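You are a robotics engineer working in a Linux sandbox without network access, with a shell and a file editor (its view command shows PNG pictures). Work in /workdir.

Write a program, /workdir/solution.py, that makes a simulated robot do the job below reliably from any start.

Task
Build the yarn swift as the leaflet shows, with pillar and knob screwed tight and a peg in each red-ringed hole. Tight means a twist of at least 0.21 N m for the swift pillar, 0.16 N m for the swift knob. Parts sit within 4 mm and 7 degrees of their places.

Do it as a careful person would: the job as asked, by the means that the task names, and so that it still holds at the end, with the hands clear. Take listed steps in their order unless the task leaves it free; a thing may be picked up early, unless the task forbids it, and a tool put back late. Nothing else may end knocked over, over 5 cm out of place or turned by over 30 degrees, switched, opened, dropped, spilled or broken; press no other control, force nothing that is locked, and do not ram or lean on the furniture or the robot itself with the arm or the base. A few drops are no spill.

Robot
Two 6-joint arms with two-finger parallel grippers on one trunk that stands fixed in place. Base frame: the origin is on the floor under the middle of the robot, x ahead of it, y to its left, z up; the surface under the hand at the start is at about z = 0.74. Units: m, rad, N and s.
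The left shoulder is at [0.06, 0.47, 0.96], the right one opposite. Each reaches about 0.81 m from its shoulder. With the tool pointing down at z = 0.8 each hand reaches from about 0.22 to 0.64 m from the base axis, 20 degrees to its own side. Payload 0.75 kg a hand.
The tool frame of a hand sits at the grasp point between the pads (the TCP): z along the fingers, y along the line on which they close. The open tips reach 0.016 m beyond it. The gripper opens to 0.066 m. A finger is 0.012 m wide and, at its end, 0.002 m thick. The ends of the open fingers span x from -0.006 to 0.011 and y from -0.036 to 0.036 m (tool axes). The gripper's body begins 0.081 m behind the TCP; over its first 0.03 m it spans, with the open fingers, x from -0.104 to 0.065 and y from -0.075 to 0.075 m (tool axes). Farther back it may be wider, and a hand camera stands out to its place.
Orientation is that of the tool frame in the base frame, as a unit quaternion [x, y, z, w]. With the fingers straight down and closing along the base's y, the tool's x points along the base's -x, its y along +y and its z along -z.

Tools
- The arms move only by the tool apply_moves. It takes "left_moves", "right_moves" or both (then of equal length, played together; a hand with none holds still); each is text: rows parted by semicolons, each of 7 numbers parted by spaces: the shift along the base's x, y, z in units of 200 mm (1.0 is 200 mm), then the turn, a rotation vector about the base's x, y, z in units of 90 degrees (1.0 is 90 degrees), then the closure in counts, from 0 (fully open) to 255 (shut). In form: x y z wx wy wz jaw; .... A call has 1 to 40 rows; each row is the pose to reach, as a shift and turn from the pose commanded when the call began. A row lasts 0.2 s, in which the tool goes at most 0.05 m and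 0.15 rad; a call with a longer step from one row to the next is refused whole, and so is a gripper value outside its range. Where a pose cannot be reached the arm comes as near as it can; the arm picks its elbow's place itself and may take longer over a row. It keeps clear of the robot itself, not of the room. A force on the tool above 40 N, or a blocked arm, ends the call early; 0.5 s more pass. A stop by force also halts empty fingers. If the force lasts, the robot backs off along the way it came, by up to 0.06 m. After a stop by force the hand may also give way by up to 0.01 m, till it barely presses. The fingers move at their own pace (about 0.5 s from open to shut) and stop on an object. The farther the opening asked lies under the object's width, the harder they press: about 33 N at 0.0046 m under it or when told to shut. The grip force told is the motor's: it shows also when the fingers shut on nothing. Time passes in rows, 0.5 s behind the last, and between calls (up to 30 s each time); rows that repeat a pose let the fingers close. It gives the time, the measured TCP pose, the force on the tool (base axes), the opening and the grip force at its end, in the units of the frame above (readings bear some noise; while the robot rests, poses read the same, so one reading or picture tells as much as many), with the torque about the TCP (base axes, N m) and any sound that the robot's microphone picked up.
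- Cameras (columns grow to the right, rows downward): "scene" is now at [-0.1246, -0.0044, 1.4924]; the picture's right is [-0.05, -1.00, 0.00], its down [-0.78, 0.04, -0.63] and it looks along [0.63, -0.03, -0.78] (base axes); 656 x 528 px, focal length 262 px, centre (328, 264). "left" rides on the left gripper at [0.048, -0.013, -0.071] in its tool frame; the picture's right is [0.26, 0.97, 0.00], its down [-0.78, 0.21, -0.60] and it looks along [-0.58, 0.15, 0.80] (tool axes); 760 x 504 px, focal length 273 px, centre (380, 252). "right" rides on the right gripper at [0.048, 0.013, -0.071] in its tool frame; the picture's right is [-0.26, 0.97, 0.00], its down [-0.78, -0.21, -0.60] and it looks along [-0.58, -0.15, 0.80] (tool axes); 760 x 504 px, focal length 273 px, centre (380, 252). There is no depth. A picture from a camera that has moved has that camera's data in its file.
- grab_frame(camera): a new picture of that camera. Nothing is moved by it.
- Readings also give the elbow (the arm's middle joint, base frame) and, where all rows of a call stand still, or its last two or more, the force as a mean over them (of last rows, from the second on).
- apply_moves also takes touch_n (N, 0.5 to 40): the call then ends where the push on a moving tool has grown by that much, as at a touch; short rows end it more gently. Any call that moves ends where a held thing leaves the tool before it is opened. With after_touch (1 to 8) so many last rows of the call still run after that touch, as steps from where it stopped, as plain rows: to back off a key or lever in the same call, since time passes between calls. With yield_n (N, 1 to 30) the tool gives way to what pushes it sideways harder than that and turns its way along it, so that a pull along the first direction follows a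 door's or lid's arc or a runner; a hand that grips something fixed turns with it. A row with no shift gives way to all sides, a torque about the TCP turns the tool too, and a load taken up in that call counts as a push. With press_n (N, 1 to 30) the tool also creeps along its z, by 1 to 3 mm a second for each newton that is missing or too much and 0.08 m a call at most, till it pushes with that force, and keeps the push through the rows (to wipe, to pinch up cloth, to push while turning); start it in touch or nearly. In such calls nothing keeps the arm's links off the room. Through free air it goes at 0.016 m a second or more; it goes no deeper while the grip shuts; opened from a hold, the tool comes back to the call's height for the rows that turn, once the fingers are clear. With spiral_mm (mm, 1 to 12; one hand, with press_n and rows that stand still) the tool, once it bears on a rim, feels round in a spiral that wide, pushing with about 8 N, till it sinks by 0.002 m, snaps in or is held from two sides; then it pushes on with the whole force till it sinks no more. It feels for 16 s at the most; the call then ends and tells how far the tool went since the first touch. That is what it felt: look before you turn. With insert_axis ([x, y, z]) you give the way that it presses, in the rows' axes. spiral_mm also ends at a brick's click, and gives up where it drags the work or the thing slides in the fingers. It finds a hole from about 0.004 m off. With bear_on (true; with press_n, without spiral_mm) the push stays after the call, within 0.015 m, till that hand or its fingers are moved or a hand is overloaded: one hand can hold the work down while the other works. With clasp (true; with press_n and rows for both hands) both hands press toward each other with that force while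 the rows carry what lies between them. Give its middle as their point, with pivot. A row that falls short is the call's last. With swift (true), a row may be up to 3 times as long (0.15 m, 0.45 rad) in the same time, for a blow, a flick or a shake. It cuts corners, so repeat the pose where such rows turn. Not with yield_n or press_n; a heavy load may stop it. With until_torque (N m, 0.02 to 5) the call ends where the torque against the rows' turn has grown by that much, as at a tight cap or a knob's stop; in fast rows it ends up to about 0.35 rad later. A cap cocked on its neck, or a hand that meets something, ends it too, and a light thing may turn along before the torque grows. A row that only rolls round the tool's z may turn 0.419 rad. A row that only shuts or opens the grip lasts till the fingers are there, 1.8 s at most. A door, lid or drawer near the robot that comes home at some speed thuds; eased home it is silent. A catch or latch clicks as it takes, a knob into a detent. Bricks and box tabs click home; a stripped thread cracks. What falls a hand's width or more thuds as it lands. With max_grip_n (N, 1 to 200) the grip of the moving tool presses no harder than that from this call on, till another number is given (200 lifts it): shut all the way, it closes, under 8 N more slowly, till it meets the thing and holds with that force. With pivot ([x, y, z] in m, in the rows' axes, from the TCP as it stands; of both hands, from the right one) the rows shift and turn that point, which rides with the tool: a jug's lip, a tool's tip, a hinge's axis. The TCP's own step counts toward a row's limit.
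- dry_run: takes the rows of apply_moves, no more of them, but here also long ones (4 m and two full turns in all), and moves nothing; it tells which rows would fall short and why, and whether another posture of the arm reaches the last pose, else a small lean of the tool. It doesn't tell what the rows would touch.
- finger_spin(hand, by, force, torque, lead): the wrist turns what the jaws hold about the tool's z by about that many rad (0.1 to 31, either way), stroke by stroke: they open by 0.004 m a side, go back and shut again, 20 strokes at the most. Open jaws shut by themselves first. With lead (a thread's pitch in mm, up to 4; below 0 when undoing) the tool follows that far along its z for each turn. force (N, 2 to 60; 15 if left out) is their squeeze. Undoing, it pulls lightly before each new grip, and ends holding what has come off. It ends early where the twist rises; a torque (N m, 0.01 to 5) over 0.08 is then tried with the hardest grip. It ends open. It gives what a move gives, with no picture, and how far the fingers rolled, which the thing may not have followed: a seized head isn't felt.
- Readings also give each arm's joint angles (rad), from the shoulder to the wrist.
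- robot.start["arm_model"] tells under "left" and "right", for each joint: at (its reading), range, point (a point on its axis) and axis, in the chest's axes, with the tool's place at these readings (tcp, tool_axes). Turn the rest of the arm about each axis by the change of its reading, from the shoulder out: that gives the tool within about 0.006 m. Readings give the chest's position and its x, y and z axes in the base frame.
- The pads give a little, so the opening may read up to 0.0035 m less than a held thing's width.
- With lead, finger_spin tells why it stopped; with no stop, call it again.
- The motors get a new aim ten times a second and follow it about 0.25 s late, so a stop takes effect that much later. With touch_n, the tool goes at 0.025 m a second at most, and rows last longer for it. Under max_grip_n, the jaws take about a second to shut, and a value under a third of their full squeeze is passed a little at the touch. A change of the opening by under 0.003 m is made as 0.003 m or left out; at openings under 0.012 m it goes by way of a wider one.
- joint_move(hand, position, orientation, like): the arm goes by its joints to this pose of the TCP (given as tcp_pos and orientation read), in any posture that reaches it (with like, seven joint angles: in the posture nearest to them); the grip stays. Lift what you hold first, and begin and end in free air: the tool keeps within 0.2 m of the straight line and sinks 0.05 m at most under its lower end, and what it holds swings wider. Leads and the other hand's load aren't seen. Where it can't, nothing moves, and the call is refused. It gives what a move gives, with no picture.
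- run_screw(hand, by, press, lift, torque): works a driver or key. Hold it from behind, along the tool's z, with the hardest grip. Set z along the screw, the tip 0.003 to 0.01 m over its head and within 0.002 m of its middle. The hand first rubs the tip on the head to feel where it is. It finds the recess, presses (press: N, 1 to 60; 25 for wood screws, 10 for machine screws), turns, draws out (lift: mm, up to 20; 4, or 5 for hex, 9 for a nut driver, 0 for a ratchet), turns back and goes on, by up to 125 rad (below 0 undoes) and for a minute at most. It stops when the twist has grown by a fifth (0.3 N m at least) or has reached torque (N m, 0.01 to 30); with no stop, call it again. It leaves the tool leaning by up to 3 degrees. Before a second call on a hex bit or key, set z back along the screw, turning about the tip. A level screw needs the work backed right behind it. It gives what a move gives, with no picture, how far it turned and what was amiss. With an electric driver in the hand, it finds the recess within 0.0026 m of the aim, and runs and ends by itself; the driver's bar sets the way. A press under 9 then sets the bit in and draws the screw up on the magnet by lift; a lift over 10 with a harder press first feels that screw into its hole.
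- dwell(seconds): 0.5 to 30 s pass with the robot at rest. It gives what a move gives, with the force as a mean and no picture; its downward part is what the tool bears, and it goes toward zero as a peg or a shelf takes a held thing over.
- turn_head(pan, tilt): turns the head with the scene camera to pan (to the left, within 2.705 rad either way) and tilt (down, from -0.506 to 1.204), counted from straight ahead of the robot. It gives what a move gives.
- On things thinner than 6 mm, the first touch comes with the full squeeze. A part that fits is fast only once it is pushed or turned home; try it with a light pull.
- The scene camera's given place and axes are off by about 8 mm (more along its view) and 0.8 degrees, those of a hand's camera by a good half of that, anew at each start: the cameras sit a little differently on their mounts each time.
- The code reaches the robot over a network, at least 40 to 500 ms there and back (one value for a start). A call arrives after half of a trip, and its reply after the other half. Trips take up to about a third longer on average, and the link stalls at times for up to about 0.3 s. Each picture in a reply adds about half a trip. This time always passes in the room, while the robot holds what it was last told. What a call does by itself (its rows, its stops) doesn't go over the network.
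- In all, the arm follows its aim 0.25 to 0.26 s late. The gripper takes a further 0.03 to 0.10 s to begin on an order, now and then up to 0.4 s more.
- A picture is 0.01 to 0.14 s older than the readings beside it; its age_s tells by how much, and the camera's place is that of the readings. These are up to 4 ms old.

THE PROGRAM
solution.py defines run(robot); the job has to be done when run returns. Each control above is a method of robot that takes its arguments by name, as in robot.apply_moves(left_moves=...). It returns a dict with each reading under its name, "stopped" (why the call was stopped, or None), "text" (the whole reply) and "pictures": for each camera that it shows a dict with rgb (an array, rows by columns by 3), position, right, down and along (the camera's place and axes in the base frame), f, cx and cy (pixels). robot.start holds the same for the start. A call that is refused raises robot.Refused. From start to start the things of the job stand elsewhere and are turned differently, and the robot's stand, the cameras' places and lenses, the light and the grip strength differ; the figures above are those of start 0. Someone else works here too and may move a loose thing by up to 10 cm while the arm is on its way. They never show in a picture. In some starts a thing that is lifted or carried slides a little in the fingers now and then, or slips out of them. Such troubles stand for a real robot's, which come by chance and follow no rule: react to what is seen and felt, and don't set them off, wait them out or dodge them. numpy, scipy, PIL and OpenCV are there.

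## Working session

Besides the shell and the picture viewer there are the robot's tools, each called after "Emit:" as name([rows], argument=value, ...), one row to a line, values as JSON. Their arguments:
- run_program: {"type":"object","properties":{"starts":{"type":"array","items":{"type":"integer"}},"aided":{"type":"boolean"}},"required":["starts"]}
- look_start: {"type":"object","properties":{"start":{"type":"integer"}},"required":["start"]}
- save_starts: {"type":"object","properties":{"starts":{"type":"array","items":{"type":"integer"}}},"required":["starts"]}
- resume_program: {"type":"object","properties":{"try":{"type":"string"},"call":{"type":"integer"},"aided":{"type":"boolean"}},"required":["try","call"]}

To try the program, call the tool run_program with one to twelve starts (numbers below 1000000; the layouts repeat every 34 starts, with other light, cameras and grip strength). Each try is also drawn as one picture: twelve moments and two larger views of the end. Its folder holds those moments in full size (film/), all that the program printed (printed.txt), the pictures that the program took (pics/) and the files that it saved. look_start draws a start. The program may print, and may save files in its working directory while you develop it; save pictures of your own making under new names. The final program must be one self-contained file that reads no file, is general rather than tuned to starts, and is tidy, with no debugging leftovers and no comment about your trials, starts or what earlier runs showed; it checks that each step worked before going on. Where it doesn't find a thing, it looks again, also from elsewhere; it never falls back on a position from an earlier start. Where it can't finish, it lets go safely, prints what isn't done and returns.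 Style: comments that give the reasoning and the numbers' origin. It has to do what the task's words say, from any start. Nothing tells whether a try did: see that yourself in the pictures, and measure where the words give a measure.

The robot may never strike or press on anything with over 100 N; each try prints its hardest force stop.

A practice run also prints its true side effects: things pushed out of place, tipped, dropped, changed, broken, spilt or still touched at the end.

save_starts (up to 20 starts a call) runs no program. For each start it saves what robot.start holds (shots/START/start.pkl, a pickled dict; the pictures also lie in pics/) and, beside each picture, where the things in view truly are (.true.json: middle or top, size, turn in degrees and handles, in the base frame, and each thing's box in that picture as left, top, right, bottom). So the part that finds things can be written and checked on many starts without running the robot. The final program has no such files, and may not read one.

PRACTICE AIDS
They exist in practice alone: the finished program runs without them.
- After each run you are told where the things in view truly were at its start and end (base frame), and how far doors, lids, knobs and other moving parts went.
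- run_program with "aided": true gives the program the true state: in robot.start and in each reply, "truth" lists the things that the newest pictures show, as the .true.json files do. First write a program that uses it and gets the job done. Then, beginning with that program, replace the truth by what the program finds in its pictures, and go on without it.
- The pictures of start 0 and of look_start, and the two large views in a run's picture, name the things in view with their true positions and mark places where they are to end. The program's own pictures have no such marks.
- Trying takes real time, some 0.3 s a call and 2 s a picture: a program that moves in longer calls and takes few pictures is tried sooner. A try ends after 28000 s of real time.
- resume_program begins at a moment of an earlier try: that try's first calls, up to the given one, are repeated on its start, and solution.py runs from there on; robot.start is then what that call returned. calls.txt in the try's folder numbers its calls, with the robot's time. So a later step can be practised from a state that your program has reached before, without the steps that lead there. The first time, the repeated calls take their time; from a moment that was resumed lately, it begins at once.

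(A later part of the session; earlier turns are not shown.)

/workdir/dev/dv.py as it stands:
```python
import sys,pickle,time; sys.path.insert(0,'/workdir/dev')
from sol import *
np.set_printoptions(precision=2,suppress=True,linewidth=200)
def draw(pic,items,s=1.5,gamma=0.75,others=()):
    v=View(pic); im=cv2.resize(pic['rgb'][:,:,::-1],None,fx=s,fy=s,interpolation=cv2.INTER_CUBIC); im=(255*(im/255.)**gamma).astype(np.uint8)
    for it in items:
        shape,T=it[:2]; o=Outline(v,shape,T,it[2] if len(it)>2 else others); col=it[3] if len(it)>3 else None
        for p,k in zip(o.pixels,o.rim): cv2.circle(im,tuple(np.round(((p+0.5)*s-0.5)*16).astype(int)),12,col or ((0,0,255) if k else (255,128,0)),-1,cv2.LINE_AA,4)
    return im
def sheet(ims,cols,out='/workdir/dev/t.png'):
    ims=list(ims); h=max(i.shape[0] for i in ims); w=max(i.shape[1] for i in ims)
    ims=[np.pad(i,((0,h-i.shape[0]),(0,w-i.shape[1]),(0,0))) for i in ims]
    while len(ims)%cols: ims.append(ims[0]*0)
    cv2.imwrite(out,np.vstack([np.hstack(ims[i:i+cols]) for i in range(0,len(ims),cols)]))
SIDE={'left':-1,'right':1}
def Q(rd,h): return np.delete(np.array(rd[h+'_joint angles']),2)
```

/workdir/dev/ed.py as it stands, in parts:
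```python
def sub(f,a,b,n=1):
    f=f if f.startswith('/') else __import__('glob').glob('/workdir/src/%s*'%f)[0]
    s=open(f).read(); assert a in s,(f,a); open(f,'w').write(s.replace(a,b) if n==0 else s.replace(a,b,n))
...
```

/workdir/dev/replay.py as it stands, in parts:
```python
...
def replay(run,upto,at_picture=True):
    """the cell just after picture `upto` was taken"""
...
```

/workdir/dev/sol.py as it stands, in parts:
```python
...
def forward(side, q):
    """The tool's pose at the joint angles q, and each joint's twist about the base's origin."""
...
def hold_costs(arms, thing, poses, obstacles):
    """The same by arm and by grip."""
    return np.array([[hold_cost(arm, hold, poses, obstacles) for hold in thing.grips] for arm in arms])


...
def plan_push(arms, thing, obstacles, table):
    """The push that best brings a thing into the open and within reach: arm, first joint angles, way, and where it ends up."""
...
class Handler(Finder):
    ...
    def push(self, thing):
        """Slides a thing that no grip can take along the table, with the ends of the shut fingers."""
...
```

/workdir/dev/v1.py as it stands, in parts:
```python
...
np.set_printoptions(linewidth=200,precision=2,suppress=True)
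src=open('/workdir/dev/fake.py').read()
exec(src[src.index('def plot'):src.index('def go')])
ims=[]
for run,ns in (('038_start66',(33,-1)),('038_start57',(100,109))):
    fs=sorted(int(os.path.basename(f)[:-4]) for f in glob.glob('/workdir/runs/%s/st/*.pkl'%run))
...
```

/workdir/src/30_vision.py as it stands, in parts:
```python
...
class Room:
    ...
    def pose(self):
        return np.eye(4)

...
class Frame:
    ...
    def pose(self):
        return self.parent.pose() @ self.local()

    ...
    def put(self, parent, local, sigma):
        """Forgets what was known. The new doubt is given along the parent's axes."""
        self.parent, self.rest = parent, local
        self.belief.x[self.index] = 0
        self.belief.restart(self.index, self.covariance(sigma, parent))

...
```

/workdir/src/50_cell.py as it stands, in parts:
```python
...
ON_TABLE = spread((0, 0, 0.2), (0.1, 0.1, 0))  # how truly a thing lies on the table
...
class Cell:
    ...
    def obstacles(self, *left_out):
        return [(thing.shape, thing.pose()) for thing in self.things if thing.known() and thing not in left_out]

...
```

```bash
cd /workdir; cat src/65_find* src/70_skills* src/75_fit* 
```

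```text
# ---------------------------------------------------------------- going about and looking for things

class Finder(Cell):
    """Moves the hands through free air, and uses them and the head to find things."""

    def travel(self, arm, goal):
        """Goes to the goal, or to as little above it as leaves room."""
        load, obstacles = np.zeros((0, 4)), self.obstacles(arm.held)
        if arm.held:
            load = np.c_[moved(arm.held.local(), arm.held.balls[:, :3]), arm.held.balls[:, 3]]
        start, goal = (clear_above(arm, q, obstacles, load) for q in (arm.angles(), goal))
        if norm(start - arm.angles()) > 0.01:
            arm.slide(forward(arm.side, start)[0], 0.02)
        for via in free_route(arm, goal, obstacles, load):
            q = arm.angles()
            if via[4] * q[4] < 0:
                # joint_move takes the wrist past straight only if the roll joints keep still meanwhile.
                before, after = q + np.outer(ramp(np.sign(q[4]) * np.array([0.2, -0.2]), q[4], via[4]), via - q)
                after[3::2] = before[3::2]
                arm.cruise(before)
                arm.jump(after)
            arm.cruise(via)

    def park(self, *arms):
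        """Off to its own side, clear of the other arm and of the head's view."""
        for arm in arms:
            home = backward(arm.side, tool_pose((0.36, -0.58 * arm.side, 1.03))[None])[0, 0]
            if norm(arm.angles() - home) > 0.3:
                self.travel(arm, home)

    def go(self, arm, q):
        self.park(self.arms[arm is self.left])
        self.travel(arm, q)

    def overview(self):
        self.park(*self.arms)
        view = self.view(self.head)
        self.table = find_table(view, self.head.pose())
        return view

    def inspect(self, thing, place):
        """Seeks a thing around a place with the camera of the nearer hand, and then with that of the other."""
        for arm in sorted(self.arms, key=lambda arm: norm(place - shoulder(arm.side))):
            q = viewing_posture(arm, thing, place, self.obstacles())
            if q is None:
                continue
            self.go(arm, q)
            arm.grip(FULL_OPENING)
            view = self.view(arm.camera)
            if thing.parent is self.room:
                thing.sure = self.locate(view, arm.camera, thing)
                if not thing.sure and not self.riders(thing):
                    thing.lose(self.room)
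                self.refine(view, arm.camera, thing)
            else:
                thing.sure = thing in self.refine(view, arm.camera) or self.confirm_moved(view, arm.camera, thing)
            for other in self.things:
                if other.parent is self.room and not other.known() and other not in (thing, self.leaflet):
                    self.locate(view, arm.camera, other)
            if thing.sure:
                return True
        return False

    def find(self, thing):
        """Looks for a thing where it was, then where the head sees it, then all over the table."""
        if thing.known() and self.inspect(thing, thing.middle()):
            return
        if thing in [part for part in self.stack if self.foot.carries(part)][:-1]:
            raise Trouble(f"the {thing.name} is not seen where it is built in")
        base, seated = thing.parent, thing.rest
        if not self.riders(thing):
            thing.lose(self.room)
        places = np.mgrid[0.3:0.75:0.2, -0.66:0.7:0.22, TABLE:TABLE + 1].reshape(3, -1).T
        places = sorted(places, key=lambda place: norm(place - thing.middle()))
        if self.locate(self.overview(), self.head, thing):
            places.insert(0, thing.middle())
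        if not any(self.inspect(thing, place) for place in places):
            if base is not self.room:
                # It may be in its seat after all, which gets another look next time.
                thing.put(base, seated, 3 * PLAY)
            raise Trouble(f"the {thing.name} is nowhere to be seen")

    def start_afresh(self):
        """Forgets what was learnt about the joints and the head, in case that a false match has spoilt it."""
        for index, sigma in [(arm.offset, OFFSET_SIGMA) for arm in self.arms] + [(self.head.index, HEAD_SIGMA)]:
            self.belief.restart(index, np.diag(sigma ** 2))
        for thing in self.things:
            if thing.parent is self.room:
                thing.put(self.room, thing.pose(), ON_TABLE + spread((15, 15, 0), (0, 0, 5)))
                thing.sure = False

    def take_stock(self):
        """Checks with the head that all is where it was, and looks closely at whatever is new or in doubt."""
        view, missed = self.overview(), not all(bar.sure for bar in self.twins if self.foot.carries(bar))
        for thing in self.things:
            if thing.parent is not self.room:
                continue
            if thing is self.leaflet or not thing.known():
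                self.locate(view, self.head, thing)
            elif self.confirm(view, self.head, thing) is False:
                thing.sure = False
        # The arms hide much of the feet, and then tell better whether the swift has stayed.
        stayed = self.foot.sure or self.foot.carries(self.lower) and self.confirm(view, self.head, self.lower)
        if self.riders(self.foot) and (missed or not stayed):
            self.locate_swift(view)
        while doubtful := [thing for thing in self.things if not thing.sure and thing is not self.leaflet]:
            self.find(max(doubtful, key=Thing.known))


# ---------------------------------------------------------------- handling one part

LEEWAY = 2 * MM  # a part may be let go this far above the table, if the fingers reach a little below it


class Handler(Finder):
    """Takes parts, carries them and sets them down."""

    def hover(self, arm, q, height):
        """Brings the hand to at least a height above the pose that it has at these joint angles."""
        self.go(arm, near_angles(arm.side, raised(forward(arm.side, q)[0], height)[None], q)[0])

    def clasp(self, arm, thing, hold):
        """Comes down onto a thing, looking on the way, and shuts on it. Gives the tool's pose in its axes."""
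        opening = hold.width + SPARE
        _, q = best_posture(arm, thing.pose() @ thing.approaches @ hold.tool, opening, self.obstacles(thing))
        tool = inv(thing.pose()) @ forward(arm.side, q)[0]
        hold.cost += 0.7  # if this does not come off, another grip is to be tried
        arm.grip(opening)
        self.hover(arm, q, 0.06)
        if arm.miss(thing.pose() @ tool)[2] < -0.068:
            self.look(arm)  # from here the thing may still be above the picture's edge
            arm.slide(raised(thing.pose() @ tool, 0.055))
        for height in (0.025, 0):
            self.require(arm, thing)
            arm.slide(raised(thing.pose() @ tool, height))
        arm.settle(thing.pose() @ tool, within=MM, tries=2)
        arm.grip(0)
        # The pads give, and the fingers taper, so the opening reads up to 3.5 mm less than the part's width.
        if not -5 * MM < arm.width - hold.width < 2.5 * MM:
            thing.sure = False
            raise Trouble(f"the fingers shut to {arm.width / MM:.0f} mm on the {thing.name}")
        hold.cost -= 0.7
        return tool

    def take(self, arm, thing, hold):
        tool = self.clasp(arm, thing, hold)
        arm.held, arm.hold = thing, hold
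        thing.root().loosen(spread((1.5, 1.5, 0), (0, 0, 1)) * (thing.root() is not thing))
        thing.hand_over(arm)
        if not thing.round:
            slant = np.arcsin(tool[2, 1]) * np.sign(tool[1, 1])
            thing.rest = thing.rest @ turned(X, slant)
            thing.loosen(spread((10 * abs(slant), 0, 10 * abs(slant)), 5 * abs(slant)))
        thing.loosen(spread((1, 2, 1), (1.5, 2, 3)))
        thing.pin(moved(tool, TIP * MM), Y, 0, 0.4 * MM)
        arm.slide(raised(arm.pose(), 0.05))
        self.require(arm, thing)

    def push(self, thing):
        """Slides a thing that no grip can take along the table, with the ends of the shut fingers."""
        arm, q, way, goal = plan_push(self.arms, thing, self.obstacles(thing), self.table)
        tool = inv(thing.pose()) @ forward(arm.side, q)[0]
        arm.grip(0)
        self.hover(arm, q, 0.06)
        for height in (0.03, 0):
            self.look(arm)
            arm.slide(raised(thing.pose() @ tool, height))
        thing.put(self.room, goal, ON_TABLE + spread((15, 15, 0), (0, 0, 8)))
        thing.sure = False
        arm.slide(pose(way) @ arm.pose(), 0.005, learn=False)
        arm.slide(pose(-0.01 * unit(way)) @ arm.pose())
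        arm.slide(raised(arm.pose(), 0.06))
        self.find(thing)

    def bring(self, arm, T, height):
        """Carries the held thing to a height above the pose T, turned as suits the arm. Gives that turn."""
        thing = arm.held
        _, q = best_posture(arm, T @ thing.spins @ inv(thing.local()), arm.width + SPARE, self.obstacles(thing), height)
        if q is None:
            raise Trouble(f"the {thing.name} cannot be brought there as it is held")
        spin = inv(T) @ forward(arm.side, q)[0] @ thing.local()
        if thing.round:
            spin = turned(Z, heading(spin[:3, 0]))
        self.hover(arm, q, height)
        return spin

    def let_go(self, arm):
        arm.held = None
        arm.grip(arm.width + SPARE)
        arm.slide(raised(arm.pose(), 0.06), 0.02)

    def put_down(self, arm, T):
        thing = arm.held
        spin = self.bring(arm, raised(T, LEEWAY), 0.05)
        self.look(arm, thing)
        tool = T @ spin @ inv(thing.local())
        arm.slide(raised(tool, 0.008))
        arm.slide(raised(tool, -MM), 0.004, learn=False)
        thing.hand_over(self.room)
        thing.loosen(spread((3, 3, 6), (6, 6, 3)))
        for point in np.vstack([np.eye(3), np.zeros(3)]) * 0.03:
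            thing.pin(point, Z, moved(T @ spin, point)[2], 0.1 * MM)
        self.let_go(arm)
        self.require(arm, thing)


# ---------------------------------------------------------------- joining parts

PITCH = 1.25 * MM  # of the coarser thread, from how far the pillar sinks in a turn
ROLL_END = 2.8  # a stroke of the last joint runs from minus to plus this angle
SCREW_OPENING = 0.046
SEATED = 2.5 * MM  # the task allows 4 mm


class Fitter(Handler):
    """Puts parts onto and into each other."""

    def shaken(self, seat, turn=1):
        """At a touch the base may shift and turn (degrees) on the table, and the swift's arms may spin.

        The notches are a millimetre wider than the bars, which lets one bar turn against the other."""
        base = seat.base.root()
        base.loosen(spread((1.5, 1.5, 0), (0, 0, turn)))
        for bar, angle in ((self.cross, 0.8), (self.lower, 2 * turn), (self.upper, 0.8)):
            if bar.root() is base:
                bar.loosen(spread((0.2, 0.2, 0), (0.3, 0.3, angle)))

    def line_up(self, arm, seat):
        """Brings the held part just above where it starts to enter.

        Gives the tool's pose for each height of the part above its place, as it is believed at the time."""
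        thing = arm.held
        spin = self.bring(arm, seat.pose(), seat.entry + 0.04)

        def tool(height):
            return raised(seat.pose() @ spin, height) @ inv(thing.local())

        for height in (0.009, 0.003):
            # The held part hides most of the pillar, but the feet tell where it is.
            self.require(arm, thing, self.foot if seat.base is self.pillar else seat.base)
            arm.slide(tool(seat.entry + height))
        arm.settle(tool(seat.entry + 0.003), thing.local()[:3, 3])
        return tool

    def height(self, arm, tool):
        return -arm.miss(tool(0), arm.held.local()[:3, 3])[2]

    def sink(self, arm, tool, height):
        """Lowers the held part to a height, but pushes on what stops it with only 4 N or so. Gives the height reached."""
        now, step = self.height(arm, tool), np.clip(4 * arm.give(), 0.005, 0.009)
        while now > height + 1.5 * MM:
            before = now
            arm.slide(tool(max(height - 2 * MM, now - step)), 0.004, learn=False)
            now = self.height(arm, tool)
            if before - now < MM:
                break
        return now

    def work_in(self, arm, tool, height):
        """Lowers the held part, and circles it under a light push where it catches."""
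        now = self.sink(arm, tool, height)
        for radius in (1.5 * MM, 2.5 * MM, 3.5 * MM):
            if now < height + 1.5 * MM:
                break
            circling = [pose(radius * min(1, (16 - k) / 4) * turned(Z, k * np.pi / 5)[:3, 0]) for k in range(17)]
            arm.follow(arm.angles_for(circling @ tool(now - np.clip(2 * arm.give(), 0.0025, 0.005))), learn=False)
            now = self.sink(arm, tool, height)

    def insert(self, arm, seat):
        """Lowers the held part into its place, or onto its thread, and lets go of it only when it is seen to be down."""
        thing = arm.held
        seat.failures += 1
        # A round part that is half way in drops by itself when let go. Pulled out askew, it would take its base along.
        enough = seat.entry / 2 if thing.round and not seat.thread else seat.thread + SEATED
        for _ in range(3):
            tool = self.line_up(arm, seat)
            for _ in range(2):
                self.work_in(arm, tool, seat.thread)
                self.shaken(seat)
                self.look(arm, thing)
                if not seat.thread + SEATED < self.height(arm, tool) < seat.entry - 4 * MM:
                    break
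            if (height := self.height(arm, tool)) < enough:
                seat.failures = 0
                arm.press(0)
                thing.put(seat.base, raised(seat.place, seat.thread), PLAY + spread((0, 0, max(1, (height - seat.thread) / MM)), 0))
                self.shaken(seat)
                self.let_go(arm)
                return self.require(arm, thing)
            arm.slide(tool(seat.entry + 0.03))
        raise Trouble(f"the {thing.name} does not go down into its place")

    def regrip(self, arm, thing, level):
        """Takes a part that is on its thread anew, with the last joint turned back and its axis on the part's."""
        arm.press(0)
        arm.grip(SCREW_OPENING)
        arm.roll(-ROLL_END - 0.1 - arm.side * arm.reading[5])
        arm.roll(0.1)
        arm.idle_twists.append(arm.twist())
        self.require(arm, self.foot, thing)
        # The pads lie a little off the joint's axis, toward the camera.
        T = tool_pose(moved(thing.pose(), level * Z), heading(-arm.pose()[:3, 0])) @ pose(-MM * X)
        arm.slide(T)
        arm.settle(T, within=0.8 * MM, tries=3)
        arm.grip(0)
        if arm.width < 0.02:
            raise Trouble(f"the fingers missed the {thing.name}")

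    def turn_on(self, arm, angle):
        """Turns the gripped part, and gives the twist that it takes. A reading scatters by 0.03 N m."""
        arm.roll(angle)
        return arm.twist() - np.mean(arm.idle_twists)

    def run_down(self, arm, height):
        """One stroke, in short steps where the seat may be near. Gives the twist if it rose; a free thread takes 0.04 N m."""
        while (room := ROLL_END - arm.side * arm.reading[5]) > 0.1:
            step = min(np.clip((height - 0.9 * MM) / PITCH * 2 * np.pi, 0.25, 1.4), room)
            height -= step / (2 * np.pi) * PITCH
            if (twist := self.turn_on(arm, step)) > 0.14:
                return twist
        return None

    def tighten(self, arm, twist, torque):
        """Turns on till two readings are well past the torque. A seated part takes about 1 N m more for each rad."""
        twists = [0, twist]
        while len(twists) < 9 and sorted(twists)[-2] < torque + 0.09 and arm.side * arm.reading[5] < ROLL_END:
            twists.append(self.turn_on(arm, np.clip(torque + 0.15 - twists[-1], 0.06, 0.22)))
        return sorted(twists)[-2] > torque + 0.06

    def screw_home(self, arm, thing, seat, level, torque):
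        """Screws a part down stroke by stroke, holding it at a level above its lower end, till it is tight."""
        for _ in range(12):
            self.regrip(arm, thing, level)
            height = seat.height(thing)
            arm.press(8)  # this keeps the feet from turning along
            twist = self.run_down(arm, height)
            tight = twist and height < SEATED and self.tighten(arm, twist, torque)
            self.shaken(seat, 10 if twist else 3)
            thing.put(seat.base, raised(seat.place, max(0, height - MM)), spread((0.4, 0.4, 1), (0.5, 0.5, 0.1)))
            if tight:
                arm.press(0)
                self.let_go(arm)
                return self.look(arm, self.foot, thing)
        raise Trouble(f"the {thing.name} does not get tight")
```

```bash
cd /workdir; cat src/80_build*; cat dev/mc.sh dev/mc.py dev/fake.py dev/replay.py dev/ed.py dev/mk.py dev/build.py
```

```text
# ---------------------------------------------------------------- the job

ARMS_ANGLE = 45 * DEG  # in the leaflet's view from above, the arms lie midway between the feet


class Porter(Fitter):
    """Gets parts to where they are wanted, by way of other places if one grip or one hand is not enough."""

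    def __init__(self, robot):
        super().__init__(robot)
        self.seats = {self.cross: seat(self.foot, 0, 0, 90, 23), self.pillar: seat(self.foot, 0, 22, 0, 12, 5),
                      self.ring: seat(self.pillar, 0, 50, 0, 39.5), self.lower: seat(self.pillar, 0, 59, ARMS_ANGLE / DEG, 30.5),
                      self.upper: seat(self.lower, 0, 0, 90, 21.5), self.knob: seat(self.pillar, 0, 78, 0, 12, 6)}
        self.holes = [seat(bar, along, 2.2, 0, 15.8) for bar in (self.lower, self.upper) for along in (-114, 114)]
        self.site = None

    def vacant(self, seats):
        return [seat for seat in seats if all(seat.height(peg) > SEATED for peg in self.pegs)]

    def spots(self, thing, rests):
        """Places where the thing can be set down for a while, each with a cost.

        They lie well within the table's edges and 3 cm from all else, most of them where both hands reach."""
        places = zip(self.random.uniform(0.27, 0.66, 2000), self.random.normal(0, 0.25, 2000), self.random.uniform(0, 7, 2000))
        poses = np.array([pose((x, y, TABLE), Z * yaw) @ rests[k % len(rests)] for k, (x, y, yaw) in enumerate(places)])
        points = moved(poses, thing.balls[:, :3])
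        free = (gaps_to(self.obstacles(thing), points, thing.balls[:, 3]) > 0.03) & (inside(self.table, points).min(1) > 0.04)
        if thing in self.pegs:  # a peg that is laid down may roll
            seats = self.vacant(self.sockets + self.holes * (self.knob.parent is self.pillar))
            return [(seat, 4 * seat.failures) for seat in seats] + [(Seat(self.room, T), 3) for T in poses[free]]
        return [(Seat(self.room, T), 0) for T in poses[free]]

    def set_down(self, arm, spot):
        return self.put_down(arm, spot.place) if spot.base is self.room else self.insert(arm, spot)

    def costs_at(self, thing, T):
        return hold_costs(self.arms, thing, T @ thing.spins, self.obstacles(thing))

    def fetch(self, thing, last):
        """Gets the thing into a hand and a grip whose cost at the goal is low."""
        for _ in range(4):
            arm, hold, spot = plan_carry(self.arms, thing, last, self.obstacles(thing), self.spots(thing, thing.rests)[:120])
            self.take(arm, thing, hold)
            if spot is None:
                return arm
            self.set_down(arm, spot)
        raise Trouble(f"the {thing.name} could not be got into a fitting grip")

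    def carry(self, thing, seat):
        self.make_room(thing)
        self.set_down(self.fetch(thing, self.costs_at(thing, seat.pose())), seat)

    def sidings(self, thing, rests, shunned=()):
        """Spots that are clear of where the swift is built and of the shunned things; near ones cost less."""
        points = [self.site[:3, 3]] * (thing is not self.foot) + [other.middle() for other in shunned]
        return [(spot, extra + 2 * norm(spot.pose()[:3, 3] - thing.middle())) for spot, extra in self.spots(thing, rests)[:400]
                if all(norm((moved(spot.pose(), thing.balls[:, :3]) - point)[:, :2], axis=1).min() > 0.16 + 0.03 * thing.round
                       for point in points)]

    def put_away(self, arm, *shunned):
        """Gets rid of the held thing. If it has slid too far in the fingers to be set down squarely, it is lowered as it is."""
        thing = arm.held
        hold, obstacles = Grip(inv(thing.local()), arm.width, 0), self.obstacles(thing)
        lowest = min(moved(thing.pose(), thing.balls[:, :3])[:, 2].min(), arm.pose()[2, 3] - 0.016)
        as_held = pose(-np.r_[thing.pose()[:2, 3], lowest]) @ thing.pose()
        for rests in (thing.rests, [as_held]):
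            costs = {spot: extra + hold_cost(arm, hold, raised(spot.pose(), LEEWAY) @ thing.spins, obstacles)
                     for spot, extra in self.sidings(thing, rests, shunned)}
            if np.isfinite(list(costs.values())).any():
                return self.set_down(arm, min(costs, key=costs.get))
        raise Trouble(f"there is no place to put down the {thing.name}")

    def clear_away(self, thing, *shunned):
        costs = [extra + self.costs_at(thing, raised(spot.pose(), LEEWAY)) for spot, extra in self.sidings(thing, thing.rests, shunned)[:60]]
        self.put_away(self.fetch(thing, np.min(costs or np.zeros((1, 2, len(thing.grips))), 0)), *shunned)

    def swing(self, turn):
        """The move that turns something about the pillar."""
        return self.pillar.pose() @ turned(Z, turn) @ inv(self.pillar.pose())

    def arms_angle(self):
        return heading(self.belief.relative(self.lower, self.foot)[0][:3, 0])

    def turn_arms(self, angle=ARMS_ANGLE):
        """The arms spin freely. They are led to an angle by a peg or by an end, 20 degrees at a time."""
        for _ in range(6):
            self.find(self.lower)
            turn = np.clip(wrapped(angle - self.arms_angle(), np.pi), -20 * DEG, 20 * DEG)
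            if abs(turn) < 3 * DEG:
                return
            handles = [(peg, hold) for peg in self.pegs if self.lower.carries(peg) for hold in peg.grips]
            handles += [(bar, grip((110, 0, 7), TIP, lean, 30)) for bar in (self.lower, self.upper) for lean in (0, -25, 25)
                        if self.lower.carries(bar)]
            costs = {(arm, thing, hold): hold_cost(arm, hold, thing.pose() @ thing.spins, self.obstacles(thing))
                     + hold_cost(arm, hold, self.swing(turn) @ thing.pose() @ thing.spins, [])
                     for arm in self.arms for thing, hold in handles}
            arm, thing, hold = min(costs, key=costs.get)
            if not np.isfinite(costs[arm, thing, hold]):
                break
            self.clasp(arm, thing, hold)
            arm.follow(arm.angles_for([self.swing(share * turn) @ arm.pose() for share in np.linspace(0.1, 1, 10)]), learn=False)
            self.lower.rest = self.lower.rest @ turned(Z, turn)
            self.shaken(self.seats[self.lower], 2)
            self.let_go(arm)
        raise Trouble("the arms cannot be turned to their angle")

    def make_room(self, thing):
        """Frees the way to a thing with the least effort: clears away loose parts beside it, or turns the arms aside."""
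        def cost(part, group=(), turn=0):
            obstacles = [(other.shape, self.swing(turn * self.lower.carries(other)) @ other.pose())
                         for other in self.things if other.known() and other not in (part, *group)]
            return hold_costs(self.arms, part, part.pose() @ part.approaches, obstacles).min()

        if cost(thing) < 5:
            return
        loose = [other for other in self.things if other is not thing and other.grips and other.known()
                 and other.parent in (self.room, self.block) and not self.riders(other)]
        loose = sorted(loose, key=lambda other: other.shape.distance(moved(inv(other.pose()), thing.middle())))[:4]
        efforts = {other: 3 + min(cost(other), 10) for other in loose}
        groups = [group for count in range(5) for group in itertools.combinations(sorted(loose, key=efforts.get), count)]
        turns = np.array([0, -20, 20, -40, 40] if self.lower.parent is self.pillar else [0]) * DEG
        group, turn = min(itertools.product(groups, turns),
                          key=lambda way: sum(map(efforts.get, way[0])) + 4 * abs(way[1]) + cost(thing, *way))
        for other in group:
            self.clear_away(other, thing)
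        if turn:
            self.turn_arms(self.arms_angle() + turn)
        for _ in range(3):
            if thing.parent is self.room and not np.isfinite(cost(thing)):
                self.push(thing)


class Builder(Porter):
    """The leaflet's steps. Each goes on from whatever state it finds, so that it can be tried again."""

    def on_foot(self, seat):
        return seat.place if seat.base is self.foot else self.on_foot(self.seats[seat.base]) @ seat.place

    def in_the_way(self, thing, sites):
        """For each site of the swift, whether a loose part lies where the feet go. The knob has to stay clear of the arms too."""
        feet = np.vstack([self.foot.balls[:, :3], moved(self.seats[self.cross].place, self.cross.balls[:, :3])])
        gaps = gaps_to([(thing.shape, thing.pose())], moved(sites, feet), np.zeros(len(feet)))
        return (gaps < 0.025) | (thing is self.knob) & (norm(sites[:, :2, 3] - thing.middle()[:2], axis=1) < 0.18)

    def choose_site(self):
        """The pose of the studded foot for which the whole job costs least. It may be the one that it has."""
        trials = np.random.default_rng(0).uniform((0.35, -0.3, 0), (0.6, 0.3, np.pi), (6000, 3))
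        sites = np.array([self.foot.pose()] + [pose((x, y, TABLE), Z * yaw) for x, y, yaw in trials])
        hubs = sites[:, :3, 3]
        # The arms sweep 0.16 m about the hub, the hand needs some more beside the pegs, and the feet are 0.12 m long.
        from_pegs = np.min([norm(hubs - socket.pose()[:3, 3], axis=1) for socket in self.sockets], 0)
        cost = 20 * ramp(from_pegs, 0.19, 0.16) + ramp(from_pegs, 0.26, 0.19)
        cost += 20 * ramp(inside(self.table, hubs), 0.125, 0.085) + ramp(inside(self.table, hubs), 0.2, 0.1)
        cost += 20 * ramp(hubs[:, 0], 0.365, 0.345) + ramp(hubs[:, 0], 0.4, 0.365)  # the robot's body ends at x = 0.18
        if self.leaflet.known():
            cost += 20 * ramp(LEAFLET.distance(moved(inv(self.leaflet.pose()), hubs + 0.09 * Z)), 0.18, 0.14)
        # To screw, a hand has to stand upright over the hub, which it can do up to 0.59 m from its shoulder.
        reach = np.array([norm((hubs - shoulder(arm.side))[:, :2], axis=1) for arm in self.arms])
        cost += 20 * ramp(reach.min(0), 0.565, 0.595) + 1.5 * sum(self.in_the_way(thing, sites) for thing in self.seats)
        # The sites that look best so far are put to the full planner.
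        chosen = np.r_[0, 1 + np.argsort((cost + 6 * ramp(reach.max(0), 0.6, 0.85))[1:])[:50]]
        fixed = self.obstacles(self.foot, *self.seats)
        first = {thing: hold_costs(self.arms, thing, thing.pose() @ thing.approaches, []) for thing in self.things if thing.grips}

        def last(thing, T):
            return hold_costs(self.arms, thing, T @ thing.spins, fixed)

        def effort(k):
            total = cost[k] + (k and 1.5 + carry_cost(first[self.foot], last(self.foot, sites[k])))
            total += sum(carry_cost(first[thing], last(thing, sites[k] @ self.on_foot(seat))) for thing, seat in self.seats.items())
            ends = [last(self.pegs[0], sites[k] @ self.on_foot(hole)) for hole in self.holes]
            return total + pair_off([first[peg] for peg in self.pegs], ends)[0] / 2

        return sites[min(chosen, key=effort)]

    def off_site(self):
        return self.site is None or norm(step_between(self.site, self.foot.pose()) / spread(15, 6)) > 1

    def cross_feet(self):
        """Makes room where the hands can work, lays the studded foot there and the cross foot over it."""
        if self.cross.parent is not self.foot:
            if self.off_site():
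                self.site = self.choose_site()
            for thing in self.seats:
                if self.in_the_way(thing, self.site[None])[0]:
                    self.clear_away(thing)
            if self.off_site():
                self.carry(self.foot, Seat(self.room, self.site))
        self.slip_on(self.cross)

    def slip_on(self, thing, seat=None):
        seat = seat or self.seats[thing]
        if seat.height(thing) > seat.thread + SEATED:
            self.carry(thing, seat)
        if seat.height(thing) > seat.thread + SEATED:
            raise Trouble(f"the {thing.name} is not down in its place")

    def screw_on(self, thing, level, torque):
        """Either hand may set the part on its thread, however it holds it. The hand that can stand upright there screws."""
        self.slip_on(thing)
        tools = thing.pose() @ thing.spins @ tool_pose(level * Z)
        postures = {arm: best_posture(arm, tools, SCREW_OPENING, self.obstacles(thing), 0.03) for arm in self.arms}
        arm = min(postures, key=lambda arm: postures[arm][0])
        if postures[arm][1] is None:
            raise Trouble(f"no hand can get at the {thing.name} from above")
        self.hover(arm, postures[arm][1], 0.03)
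        self.screw_home(arm, thing, self.seats[thing], level, torque)

    def plant_pegs(self):
        """The holes that are hardest to reach come first, as a peg that stands is in the way of a leaning hand."""
        while holes := self.vacant(self.holes):
            pegs = [peg for peg in self.pegs if all(hole.height(peg) > SEATED for hole in self.holes)]
            first = [self.costs_at(peg, peg.pose()) for peg in pegs]
            last = [self.costs_at(pegs[0], hole.pose()) for hole in holes]
            order = pair_off(first, last)[1]

            def urgency(k):
                arm = self.arms[first[k].min(1).argmin()]
                return (np.isfinite(first[k]).any(), pegs[k].parent is not self.block,
                        norm(holes[order[k]].pose()[:3, 3] - shoulder(arm.side)))

            k = max(range(len(pegs)), key=urgency)
            self.slip_on(pegs[k], holes[order[k]])

    def free_hands(self):
        """After trouble: what is still held is set down, and what has slipped out is marked as lost."""
        for arm in self.arms:
            arm.note(self.robot.dwell(seconds=0.5))
            if arm.held and arm.width < 2 * MM:
                arm.held.lose(self.room)
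                arm.held = None
            if not arm.held and arm.closure == 255 and arm.width > 3 * MM:
                arm.grip(arm.opening)
            if arm.pose()[2, 3] < TABLE + 0.18:
                arm.slide(raised(arm.pose(), 0.06), learn=False)
            if arm.held:
                arm.hold.cost += 0.5  # another grip may do better
                self.put_away(arm)

    def steps(self):
        return [("the feet crossed", self.cross_feet),
                ("the pillar screwed tight", lambda: self.screw_on(self.pillar, 0.055, 0.21)),
                ("the ring put on", lambda: self.slip_on(self.ring)),
                ("the lower arm put on", lambda: self.slip_on(self.lower)),
                ("the upper arm put on", lambda: self.slip_on(self.upper)),
                ("the knob screwed tight", lambda: self.screw_on(self.knob, 0.0195, 0.16)),
                ("the arms set to their angle", self.turn_arms),
                ("the pegs put in", self.plant_pegs),
                ("the arms' angle checked", self.turn_arms)]

    def attempt(self, step):
        """True if the step came off in one of several tries, each from a fresh look at the table."""
        for again in range(8):
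            try:
                if again:
                    self.free_hands()
                if again % 4 == 3:
                    self.start_afresh()
                self.take_stock()
                step()
                return True
            except Trouble as trouble:
                print(f"Trouble: {trouble}.")
        return False

    def withdraw(self):
        for _ in range(4):
            try:
                self.free_hands()
                return self.park(*self.arms)
            except Trouble as trouble:
                print(f"Trouble: {trouble}.")


def run(robot):
    robot.turn_head(pan=0.0, tilt=0.85)
    builder = Builder(robot)
    steps = builder.steps()
    while steps and builder.attempt(steps[0][1]):
        print(f"Done: {steps.pop(0)[0]}.")
    builder.withdraw()
    print("Not done: " + ", ".join(name for name, _ in steps) + "." if steps else "The yarn swift is built.")
cd /workdir; python3 dev/build.py; cd dev; export OMP_NUM_THREADS=1
echo $@ | xargs -n1 -P2 python3 mc.py > m0.txt 2>&1; sort -n m0.txt > m1.txt
python3 - <<'P'
from dv import *
bad=[l.split()[0] for l in open('m1.txt') if '**' in l]; print('bad',bad)
if bad: sheet([cv2.imread('fk/%s.png'%n) for n in bad[:16]],4)
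P
"""planning only, with shaken layouts, drift and drops"""
from fake import *
import io,contextlib
PD=float(os.environ.get('PD',.08))
def free(c,t,T,gap=.002):
    P=moved(T,t.balls[:,:3])[None]
    return gaps_to(c.obstacles(t,*c.riders(t)),P,t.balls[:,3])[0]>gap and inside(c.table,P).min()>.01
def shift(c,t,xy,yaw,gap=.002):
    T0=t.pose(); T=pose(np.r_[T0[:2,3]+xy,0],Z*yaw)@pose(-np.r_[T0[:2,3],0])@T0
    if free(c,t,T,gap): t.put(c.room,T,ON_TABLE+1e-4); return True
take0,put0,ins0,scr0,slide0=Builder.take,Builder.put_down,Builder.insert,Builder.screw_home,Arm.slide
def take(s,arm,t,hold):
    p0=t.middle(); take0(s,arm,t,hold); r=s.rng
    if r.random()<PD:
        goal=s.site[:3,3] if s.site is not None else p0
        for _ in range(200):
            p=p0+(goal-p0)*r.random()**2+r.normal(0,.03 if t.round else .012,3); p[2]=TABLE
            rest=t.rests[0]; yaw=r.uniform(0,7) if t.round else heading(t.pose()[:3,0])+r.normal(0,.2)
            T=pose(p,Z*yaw)@rest; T=pose(np.r_[p[:2]-moved(T,t.shape.centre)[:2],0])@T
            if free(s,t,T):
                arm.held=None; t.put(s.room,T,ON_TABLE+1e-4); s.notes.append('DROP'); raise Trouble('drop')
def put_down(s,arm,T):
    t=arm.held; put0(s,arm,T); t.put(s.room,pose(np.r_[t.pose()[:2,3]-T[:2,3],0])@pose(T[:3,3],Z*0)@(lambda A:pose(-A[:3,3])@A)(t.pose()),ON_TABLE+1e-4); shift(s,t,s.rng.normal(0,.003,2),s.rng.normal(0,.03))
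def screw_home(s,arm,t,*a):
    scr0(s,arm,t,*a); shift(s,s.foot,s.rng.normal(0,.007,2),s.rng.normal(0,.1))
    if t is s.knob and s.rng.random()<.5: s.lower.rest=s.lower.rest@turned(Z,s.rng.normal(-.2,.3))
def free_hands(s):
    for arm in s.arms:
        if arm.pose()[2,3]<TABLE+.18: arm.slide(raised(arm.pose(),.06),learn=False)
        if arm.held: arm.hold.cost+=.5; s.put_away(arm)
turn0=Builder.turn_arms
Fake.take,Fake.put_down,Fake.screw_home,Fake.free_hands=take,put_down,screw_home,free_hands
Fake.start_afresh=lambda s:None
def make(seed):
    c=setup(seed%34); c.rng=r=np.random.default_rng(seed); common=r.normal(0,.008,2)
    loose=[t for t in c.things if t.parent is c.room and t.known()]
    for t in loose:
        T=pose(np.r_[common,0])@t.pose(); t.put(c.room,T,ON_TABLE+1e-4)
    for t in loose:
        if t is not c.leaflet: shift(c,t,r.normal(0,.004,2),r.normal(0,.03))
    if r.random()<.5:
        t=r.choice([t for t in loose if t.grips])
        for _ in range(30):
            a=r.uniform(0,7)
            if shift(c,t,r.uniform(.04,.1)*np.array([np.cos(a),np.sin(a)]),r.normal(0,.3),.015): c.notes.append('moved:'+hook.SHORT(t)); break
    return c
def go(seed):
    c=make(seed); t0=time.time(); ok=True; im0=plot(c,str(seed))
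    for name,step in c.steps():
        out=io.StringIO()
        with contextlib.redirect_stdout(out): ok=c.attempt(step)
        tr=[l[9:] for l in out.getvalue().splitlines() if 'drop' not in l]
        if tr: c.notes.append('{%dx %s}'%(len(tr),' / '.join(dict.fromkeys(tr)).replace('no hand can take the ','').replace(' where it has to go.','')))
        if not ok: c.notes.append('** '+name); break
    if not ok:
        os.makedirs('fk',exist_ok=True); cv2.imwrite('fk/%d.png'%seed,plot(c,str(seed)+' '+' '.join(c.notes[-2:]))); c.robot=None
        for a in c.arms: a.robot=None
        pickle.dump(c,open('fk/%d.pkl'%seed,'wb'))
    print(seed,'%.0fs'%(time.time()-t0),'hub',np.round(c.foot.pose()[:2,3],2),' '.join(c.notes),flush=True); return c
if __name__=='__main__':
    for n in map(int,sys.argv[1:]): go(n)
"""planning only: ideal arms, no pictures"""
from dv import *
import os,sol,json,glob,hook
LAY=pickle.load(open('/workdir/dev/layouts.pkl','rb'))
def jump(s,q): s.reading=s.command=np.clip(q,LOWEST,HIGHEST)
def follow(s,path,push=None,learn=True):
    q=np.array(path[-1]); 
    if not np.isfinite(s.strain(q)) and ((q<LOWEST)|(q>HIGHEST)).any(): s.cell.notes.append('LIMIT%s'%np.flatnonzero((q<LOWEST)|(q>HIGHEST)))
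    jump(s,q)
def grip_(s,w): s.opening=w or s.opening; s.width=w or s.cell.want; s.closure=255*(w==0)
def roll(s,a): s.reading=s.command=s.reading+np.eye(6)[5]*s.side*a
Arm.jump,Arm.follow,Arm.grip,Arm.roll=jump,follow,grip_,roll
Arm.twist=lambda s,n=0:0.; Arm.note0=Arm.note
class Fake(Builder):
    def take_stock(s): s.park(*s.arms)
    def look(s,arm,*w):
        for t in w: t.sure=True
    def find(s,t): pass
    tried=None
    def fetch(s,t,last): s.tried=t,last; return super().fetch(t,last)
    def clasp(s,arm,t,hold):
        s.want=hold.width; s.notes.append('%s%s%+d'%(arm.name[0].upper(),hook.SHORT(t),999 if hold.width>.045 else round(np.arctan2(hold.tool[0,2],-hold.tool[2,2])/DEG)))
        c=hold_cost(arm,hold,t.pose()@t.approaches,s.obstacles(t))
        if c>2.2: s.notes[-1]+='(%.1f)'%c
        T=super().clasp(arm,t,hold); sl=abs(arm.pose()[2,1])
        if sl>.1: s.notes[-1]+='~%d'%(np.arcsin(sl)/DEG)
        return T
    def line_up(s,arm,seat):
        t=arm.held; c=hold_cost(arm,Grip(inv(t.local()),arm.width,0),seat.pose()@t.spins,s.obstacles(t))
        if c>2.2: s.notes[-1]+='[%.1f]'%c
        return super().line_up(arm,seat)
    def run_down(s,*a): return True
    def tighten(s,*a): return True
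    def free_hands(s): raise SystemError('trouble')
def setup(n):
    st=pickle.load(open('/workdir/shots/%d/start.pkl'%n,'rb'))
    class R: start=st; Refused=KeyError
    c=Fake(R); c.notes=[]; c.table,poses=LAY[n]
    for a in c.arms: a.cell=c
    for t in c.things:
        if t.name in poses:
            T=poses[t.name]; rest=max(t.rests,key=lambda r:r[2,2]*T[2,2]+r[2,0]*T[2,0]); F=T@inv(rest)
            t.put(c.room,pose([F[0,3],F[1,3],TABLE],Z*heading(F[:3,0]))@rest,ON_TABLE+1e-4); t.found=t.sure=True
    for f in glob.glob('/workdir/shots/%d/pics/*.true.json'%n):
        tr=json.load(open(f)); tr=tr if isinstance(tr,list) else tr.get('things',[])
        hook.from_truth(c,[x for x in tr if x['name'] not in('yarn peg','leaflet')])
    for t in c.things:
        if not t.known() and t is not c.leaflet:
            sp=[T for T in (x.place for x,_ in c.spots(t,t.rests)) if (T[1,3]>0)==t.round and T[0,3]<.6 and T[2,2]<.5+(t is not c.pillar)]; t.put(c.room,sp[0],ON_TABLE+1e-4); t.found=t.sure=True; c.notes.append('?'+hook.SHORT(t))
    return c
def plot(c,txt):
    S=330; im=np.full((250,460,3),235,np.uint8); P=lambda p:np.round(np.c_[(.68-p[...,1].ravel())*S,(.9-p[...,0].ravel())*S]).astype(np.int32)
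    cv2.line(im,tuple(P(np.array([c.table[0],.8]))[0]),tuple(P(np.array([c.table[0],-.8]))[0]),(0,140,255))
    for a in c.arms:
        for r,col in((.595,(0,0,200)),(.72,(200,150,150))): cv2.circle(im,tuple(P(shoulder(a.side))[0]),int(r*S),col,1,cv2.LINE_AA)
    for t in c.things:
        if t.known():
            for k,p in zip(t.shape.corners,t.shape.paints): cv2.fillConvexPoly(im,cv2.convexHull(P(moved(t.pose(),k))),[(60,110,30),(130,200,230),(30,40,110),(0,190,220),(255,160,160),(60,140,220)][p],cv2.LINE_AA)
    cv2.putText(im,txt,(3,245),0,.42,(0,0,0),1,cv2.LINE_AA); return im
def go(n):
    c=setup(n); t0=time.time(); f0=c.foot.pose()
    try:
        for name,step in c.steps(): c.take_stock(); step()
    except Trouble as e:
        c.notes.append('** '+str(e).replace('no hand can take the ','').replace(' where it has to go',''))
        if c.tried: t,last=c.tried; c.notes.append('first %s last %s'%(np.round(c.costs_at(t,t.pose()).min(1),1),np.round(last.min(1),1)))
    os.makedirs('fk',exist_ok=True); cv2.imwrite('fk/%d.png'%n,plot(c,str(n)+' '+' '.join(c.notes[-2:])))
    f=c.foot.pose(); print(n,'%.0fs'%(time.time()-t0),'hub',np.round(f0[:2,3],2),'->',np.round(f[:2,3],2),' '.join(c.notes),flush=True); return c
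if __name__=='__main__':
    for n in map(int,sys.argv[1:]): go(n)
"""replays a recorded try offline; stops at a given call"""
from ex import *
class Stop(BaseException): pass
class Refused(Exception): pass
class Tape:
    def __init__(s,run,upto):
        s.start,s.tape=pickle.load(open('/workdir/runs/%s/rec.pkl'%run,'rb')); s.k=0; s.upto=upto; s.Refused=Refused
    def __getattr__(s,name):
        if name.startswith('__'): raise AttributeError(name)
        def call(**kw):
            if s.k>=s.upto: raise Stop()
            n,k,out=s.tape[s.k]
            if n!=name and name=='joint_move': raise Refused('refused')
            s.k+=1
            if n!=name: print('DIVERGED at',s.k,n,name); raise Stop()
            return out
        return call
CELLS=[]
after(Builder,'__init__',lambda s,o,*a:CELLS.append(s))
def replay(run,upto,at_picture=True):
    """the cell just after picture `upto` was taken"""
    os.makedirs('/tmp/rp',exist_ok=True); os.chdir('/tmp/rp')
    f='/workdir/runs/%s/st/%03d.pkl'%(run,upto)
    if at_picture and os.path.exists(f):
        c,pic,camera=pickle.load(open(f,'rb')); c._seen=[]; c.robot.__dict__.update(pic=pic,n=upto); c.last=(View(pic),camera)
        for t,n in zip(c.things,make_things(Room(Belief()))): t.shape,t.balls,t.grips,t.rests,t.approaches=n.shape,n.balls,n.grips,n.rests,n.approaches
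        return c
    robot=Rec(Tape(run,upto)); view=Cell.view
    def v(self,camera):
        out=view(self,camera)
        if at_picture and robot.n>=upto: self.last=(out,camera); raise Stop()
        return out
    Cell.view=v
    try: sol.run(robot)
    except Stop: pass
    finally: Cell.view=view
    flush()
    return CELLS[-1]
def sub(f,a,b,n=1):
    f=f if f.startswith('/') else __import__('glob').glob('/workdir/src/%s*'%f)[0]
    s=open(f).read(); assert a in s,(f,a); open(f,'w').write(s.replace(a,b) if n==0 else s.replace(a,b,n))
def between(f,a,b,new):
    f=f if f.startswith('/') else __import__('glob').glob('/workdir/src/%s*'%f)[0]
    s=open(f).read(); i=s.index(a); j=s.index(b,i) if b else len(s); open(f,'w').write(s[:i]+new+s[j:])
"""solution.py = the program, with (default) or without (arg 'final') a recorder of the robot's replies"""
import subprocess,sys
subprocess.run(['python3','/workdir/dev/build.py']); s=open('/workdir/dev/sol.py').read()
if sys.argv[1:]!=['final']: s+='''

class Recorder:
    def __init__(self, robot):
        self.robot, self.start, self.Refused, self.tape = robot, robot.start, robot.Refused, []

    def __getattr__(self, name):
        def call(**arguments):
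            reply = getattr(self.robot, name)(**arguments)
            self.tape.append((name, arguments, reply))
            return reply
        return call


def run(robot, job=run):
    import pickle
    recorder = Recorder(robot)
    try:
        job(recorder)
    finally:
        pickle.dump((robot.start, recorder.tape), open("rec.pkl", "wb"))
'''
open('/workdir/solution.py','w').write(s)
import glob,sys
src=''.join(open(f).read() for f in sorted(glob.glob('/workdir/src/*.py')))
open('/workdir/dev/sol.py','w').write(src)
```

```bash
cd /workdir; python3 dev/build.py; cd dev; export OMP_NUM_THREADS=1; cat v3.py | head -30; ls ../runs/038_start66/st | tail -3; tail -20 ../runs/038_start66/printed.txt; cat > v4.py <<'E'
from replay import *
import time
c=replay('038_start66',320)
c.stack=[c.foot,c.cross,c.pillar,c.ring,c.lower,c.upper,c.knob]
t=c.lower
print(t.pose().round(3))
t0=time.time()
arm,q,way,goal=plan_push(c.arms,t,c.obstacles(t),c.table)
print(time.time()-t0,arm.name,q.round(2),way.round(3),goal.round(3),forward(arm.side,q)[0].round(3))
print(hold_costs(c.arms,t,goal@t.approaches,c.obstacles(t)))
E
python3 v4.py
```

```text
from replay import *
import glob,os
np.set_printoptions(linewidth=200,precision=3,suppress=True)
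def heads(run): return [int(l.split()[1]) for l in open('/workdir/runs/%s/log.txt'%run) if l.startswith('   look') and l.split()[2]=='H']
def load(run,n):
    c=replay(run,n); c.stack=[c.foot,c.cross,c.pillar,c.ring,c.lower,c.upper,c.knob]; return c
def st(c): return np.r_[c.foot.pose()[:2,3]*1000,heading(c.foot.pose()[:3,0])/DEG,heading(c.lower.pose()[:3,0])/DEG].round(1)
if __name__=='__main__':
  c=load('038_start55',672); v,cam=c.last; print(st(c)); t0=time.time(); c.locate_swift(v); print(st(c),'truth 366 -52 -8/83 35/125',time.time()-t0, c.confirm(v,cam,c.foot),c.confirm(v,cam,c.lower),st(c))
  rng=np.random.default_rng(0)
  for run in ('037_start62','037_start71','037_start93','037_start104','037_start53','038_start86'):
    for n in heads(run)[1:]:
        c=load(run,n); v,cam=c.last
        if not c.riders(c.foot): continue
        ok=c.confirm(v,cam,c.foot),c.confirm(v,cam,c.lower) if c.foot.carries(c.lower) else '-'
        s0=st(c); T=c.foot.pose(); c.foot.put(c.room,pose(np.r_[T[:2,3]+rng.normal(0,.025,2),0],Z*rng.uniform(-.6,.6))@pose(-np.r_[T[:2,3],0])@T,ON_TABLE+1e-4)
        if c.foot.carries(c.lower): c.lower.rest=c.lower.rest@turned(Z,rng.uniform(-.15,.15))
        s1=st(c); c.locate_swift(v); print(run[4:],n,len(c.riders(c.foot)),ok,(s1-s0).round(),'->',(st(c)-s0).round(1))
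313.pkl
317.pkl
320.pkl
Done: the feet crossed.
Trouble: the right camera does not show the pillar where it should be.
Done: the pillar screwed tight.
Done: the ring put on.
Trouble: no hand can take the lower arm where it has to go.
Trouble: no hand can take the lower arm where it has to go.
Trouble: no hand can take the lower arm where it has to go.
Trouble: no hand can take the lower arm where it has to go.
Trouble: no hand can take the lower arm where it has to go.
Trouble: no hand can take the lower arm where it has to go.
Trouble: no hand can take the lower arm where it has to go.
Trouble: no hand can take the lower arm where it has to go.
Not done: the lower arm put on, the upper arm put on, the knob screwed tight, the arms set to their angle, the pegs put in, the arms' angle checked.
[[-0.09 -1.   -0.01  0.68]
 [ 1.   -0.09  0.   -0.15]
 [-0.   -0.01  1.    0.74]
 [ 0.    0.    0.    1.  ]]
0.25394415855407715 right [ 0.35  1.1   0.96 -0.66  0.4   0.87] [-0.11 -0.01 -0.  ] [[ 0.34 -0.94 -0.01  0.65]
 [ 0.94  0.34  0.   -0.15]
 [-0.   -0.01  1.    0.74]
 [ 0.    0.    0.    1.  ]] [[-0.71 -0.    0.71  0.73]
 [ 0.    1.    0.   -0.28]
 [-0.71  0.   -0.71  0.76]
 [ 0.    0.    0.    1.  ]]
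[[ inf  inf  inf  inf  inf]
 [ inf  inf 1.42 2.25 1.49]]
```

```bash
cd /workdir/dev; export OMP_NUM_THREADS=1; python3 - <<'E'
from ed import *
sub('/workdir/dev/fake.py',"    def run_down(s,*a)","""    def push(s,t):
        s.want=0.; s.notes.append('PUSH'+hook.SHORT(t)); super().push(t); t.sure=True; t.put(s.room,t.pose(),ON_TABLE+1e-4)
    def run_down(s,*a)""")
E
time bash mc.sh 100 103 104 108 119 124 131 110; cat m1.txt | cut -c1-600
```

```text
bad ['100', '103', '119', '124']
100 51s hub [ 0.47 -0.11] ?lower Rlower+20 Rfoot+0 Rcross+0 Rpillar-42 DROP Rpillar+55 Lring+35 Rlower+0 Rupper+0 Rknob+35 Rp4+40 Lp1+55 Lp2+40 Lp3+25 DROP PUSHp3 PUSHp3 PUSHp3 PUSHp3 PUSHp3 PUSHp3 PUSHp3 PUSHp3 PUSHp3 PUSHp3 PUSHp3 PUSHp3 PUSHp3 PUSHp3 PUSHp3 PUSHp3 PUSHp3 PUSHp3 PUSHp3 PUSHp3 PUSHp3 {7x peg 3} ** the pegs put in
103 39s hub [ 0.39 -0.02] moved:cross Rpillar-90 Lfoot+20 Rcross+0 Rpillar+55(2.8) Lring+20 Rlower+0 Rupper+0 Lknob+20 Lp4+40 DROP Lp1+40 Lp2+25 Lp3+25 PUSHp4 PUSHp4 PUSHp4 PUSHp4 PUSHp4 PUSHp4 PUSHp4 {7x no hand can get at the peg 4.} ** the pegs put in
104 31s hub [ 0.42 -0.22] moved:pillar Rcross+0 Lpillar-132 Lpillar+55 Rpillar+42 Rring+20 Rlower+0 Rupper+0 Lknob+0 Rknob+20 Rp2+10 Rp3+10 DROP Rp4+25 Lp1+40 PUSHp3 Rp3-90 Rp3+55
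108 21s hub [ 0.46 -0.08] Lknob+20 Rfoot+0 Rcross+0 Lpillar+55 Lring+35 Rlower+0 DROP Rlower+0 Rupper+0 Lknob+35 Rupper+0 Rupper+0 Lp2+10 Rp2+25 Lp4+40 Lp3+40 DROP Lp3-90 Lp1+40 DROP Lp1-90
110 18s hub [0.38 0.01] Lfoot+0 Rcross+0 Lpillar+55 Lring+0 PUSHlower Llower+40 Rupper+0 Lknob+0 Lp4+40 Lp3+25 Lp2+25 Lp1+10
119 27s hub [ 0.48 -0.13] Rpillar+55 Rcross+0 Rpillar+0 Rring+20 Rlower+0 Rupper+0 Lknob+50 Rlower+0 Rlower+0 Lp1+55 Rp4+40 Lp3+55 DROP Lp2+25 PUSHp3 PUSHp3 PUSHp3 PUSHp3 PUSHp3 PUSHp3 PUSHp3 {7x no hand can get at the peg 3.} ** the pegs put in
124 36s hub [ 0.5 -0.1] ?lower ?upper moved:upper Rupper+20 Rfoot+0 Rcross+20 Rpillar+999(3.0) Rpillar+55 Rring+35 Rlower+0 Rupper+0 DROP Rupper+0 Lknob+50 Lp3+40 Rp3+25 DROP Lp1+55 DROP Lp2+55 Lp4+25 PUSHp1 Lp1-90 Rp1+40 PUSHp3 PUSHp3 PUSHp3 PUSHp3 PUSHp3 PUSHp3 PUSHp3 PUSHp3 {6x peg 3 / no hand can get at the peg 3.} ** the pegs put in
131 24s hub [ 0.42 -0.12] Rpillar-90 Rfoot+0 Rcross+0 Rpillar+55 Lring+35 Rlower+0 Rupper+0 Lknob+35 Lp2+40 DROP Lp1+40 Rp4+40 Lp3+25 PUSHp2 PUSHp2 PUSHp2 Lp2+55 Rp2+25
real	2m9.251s
user	4m5.105s
sys	0m1.857s
```

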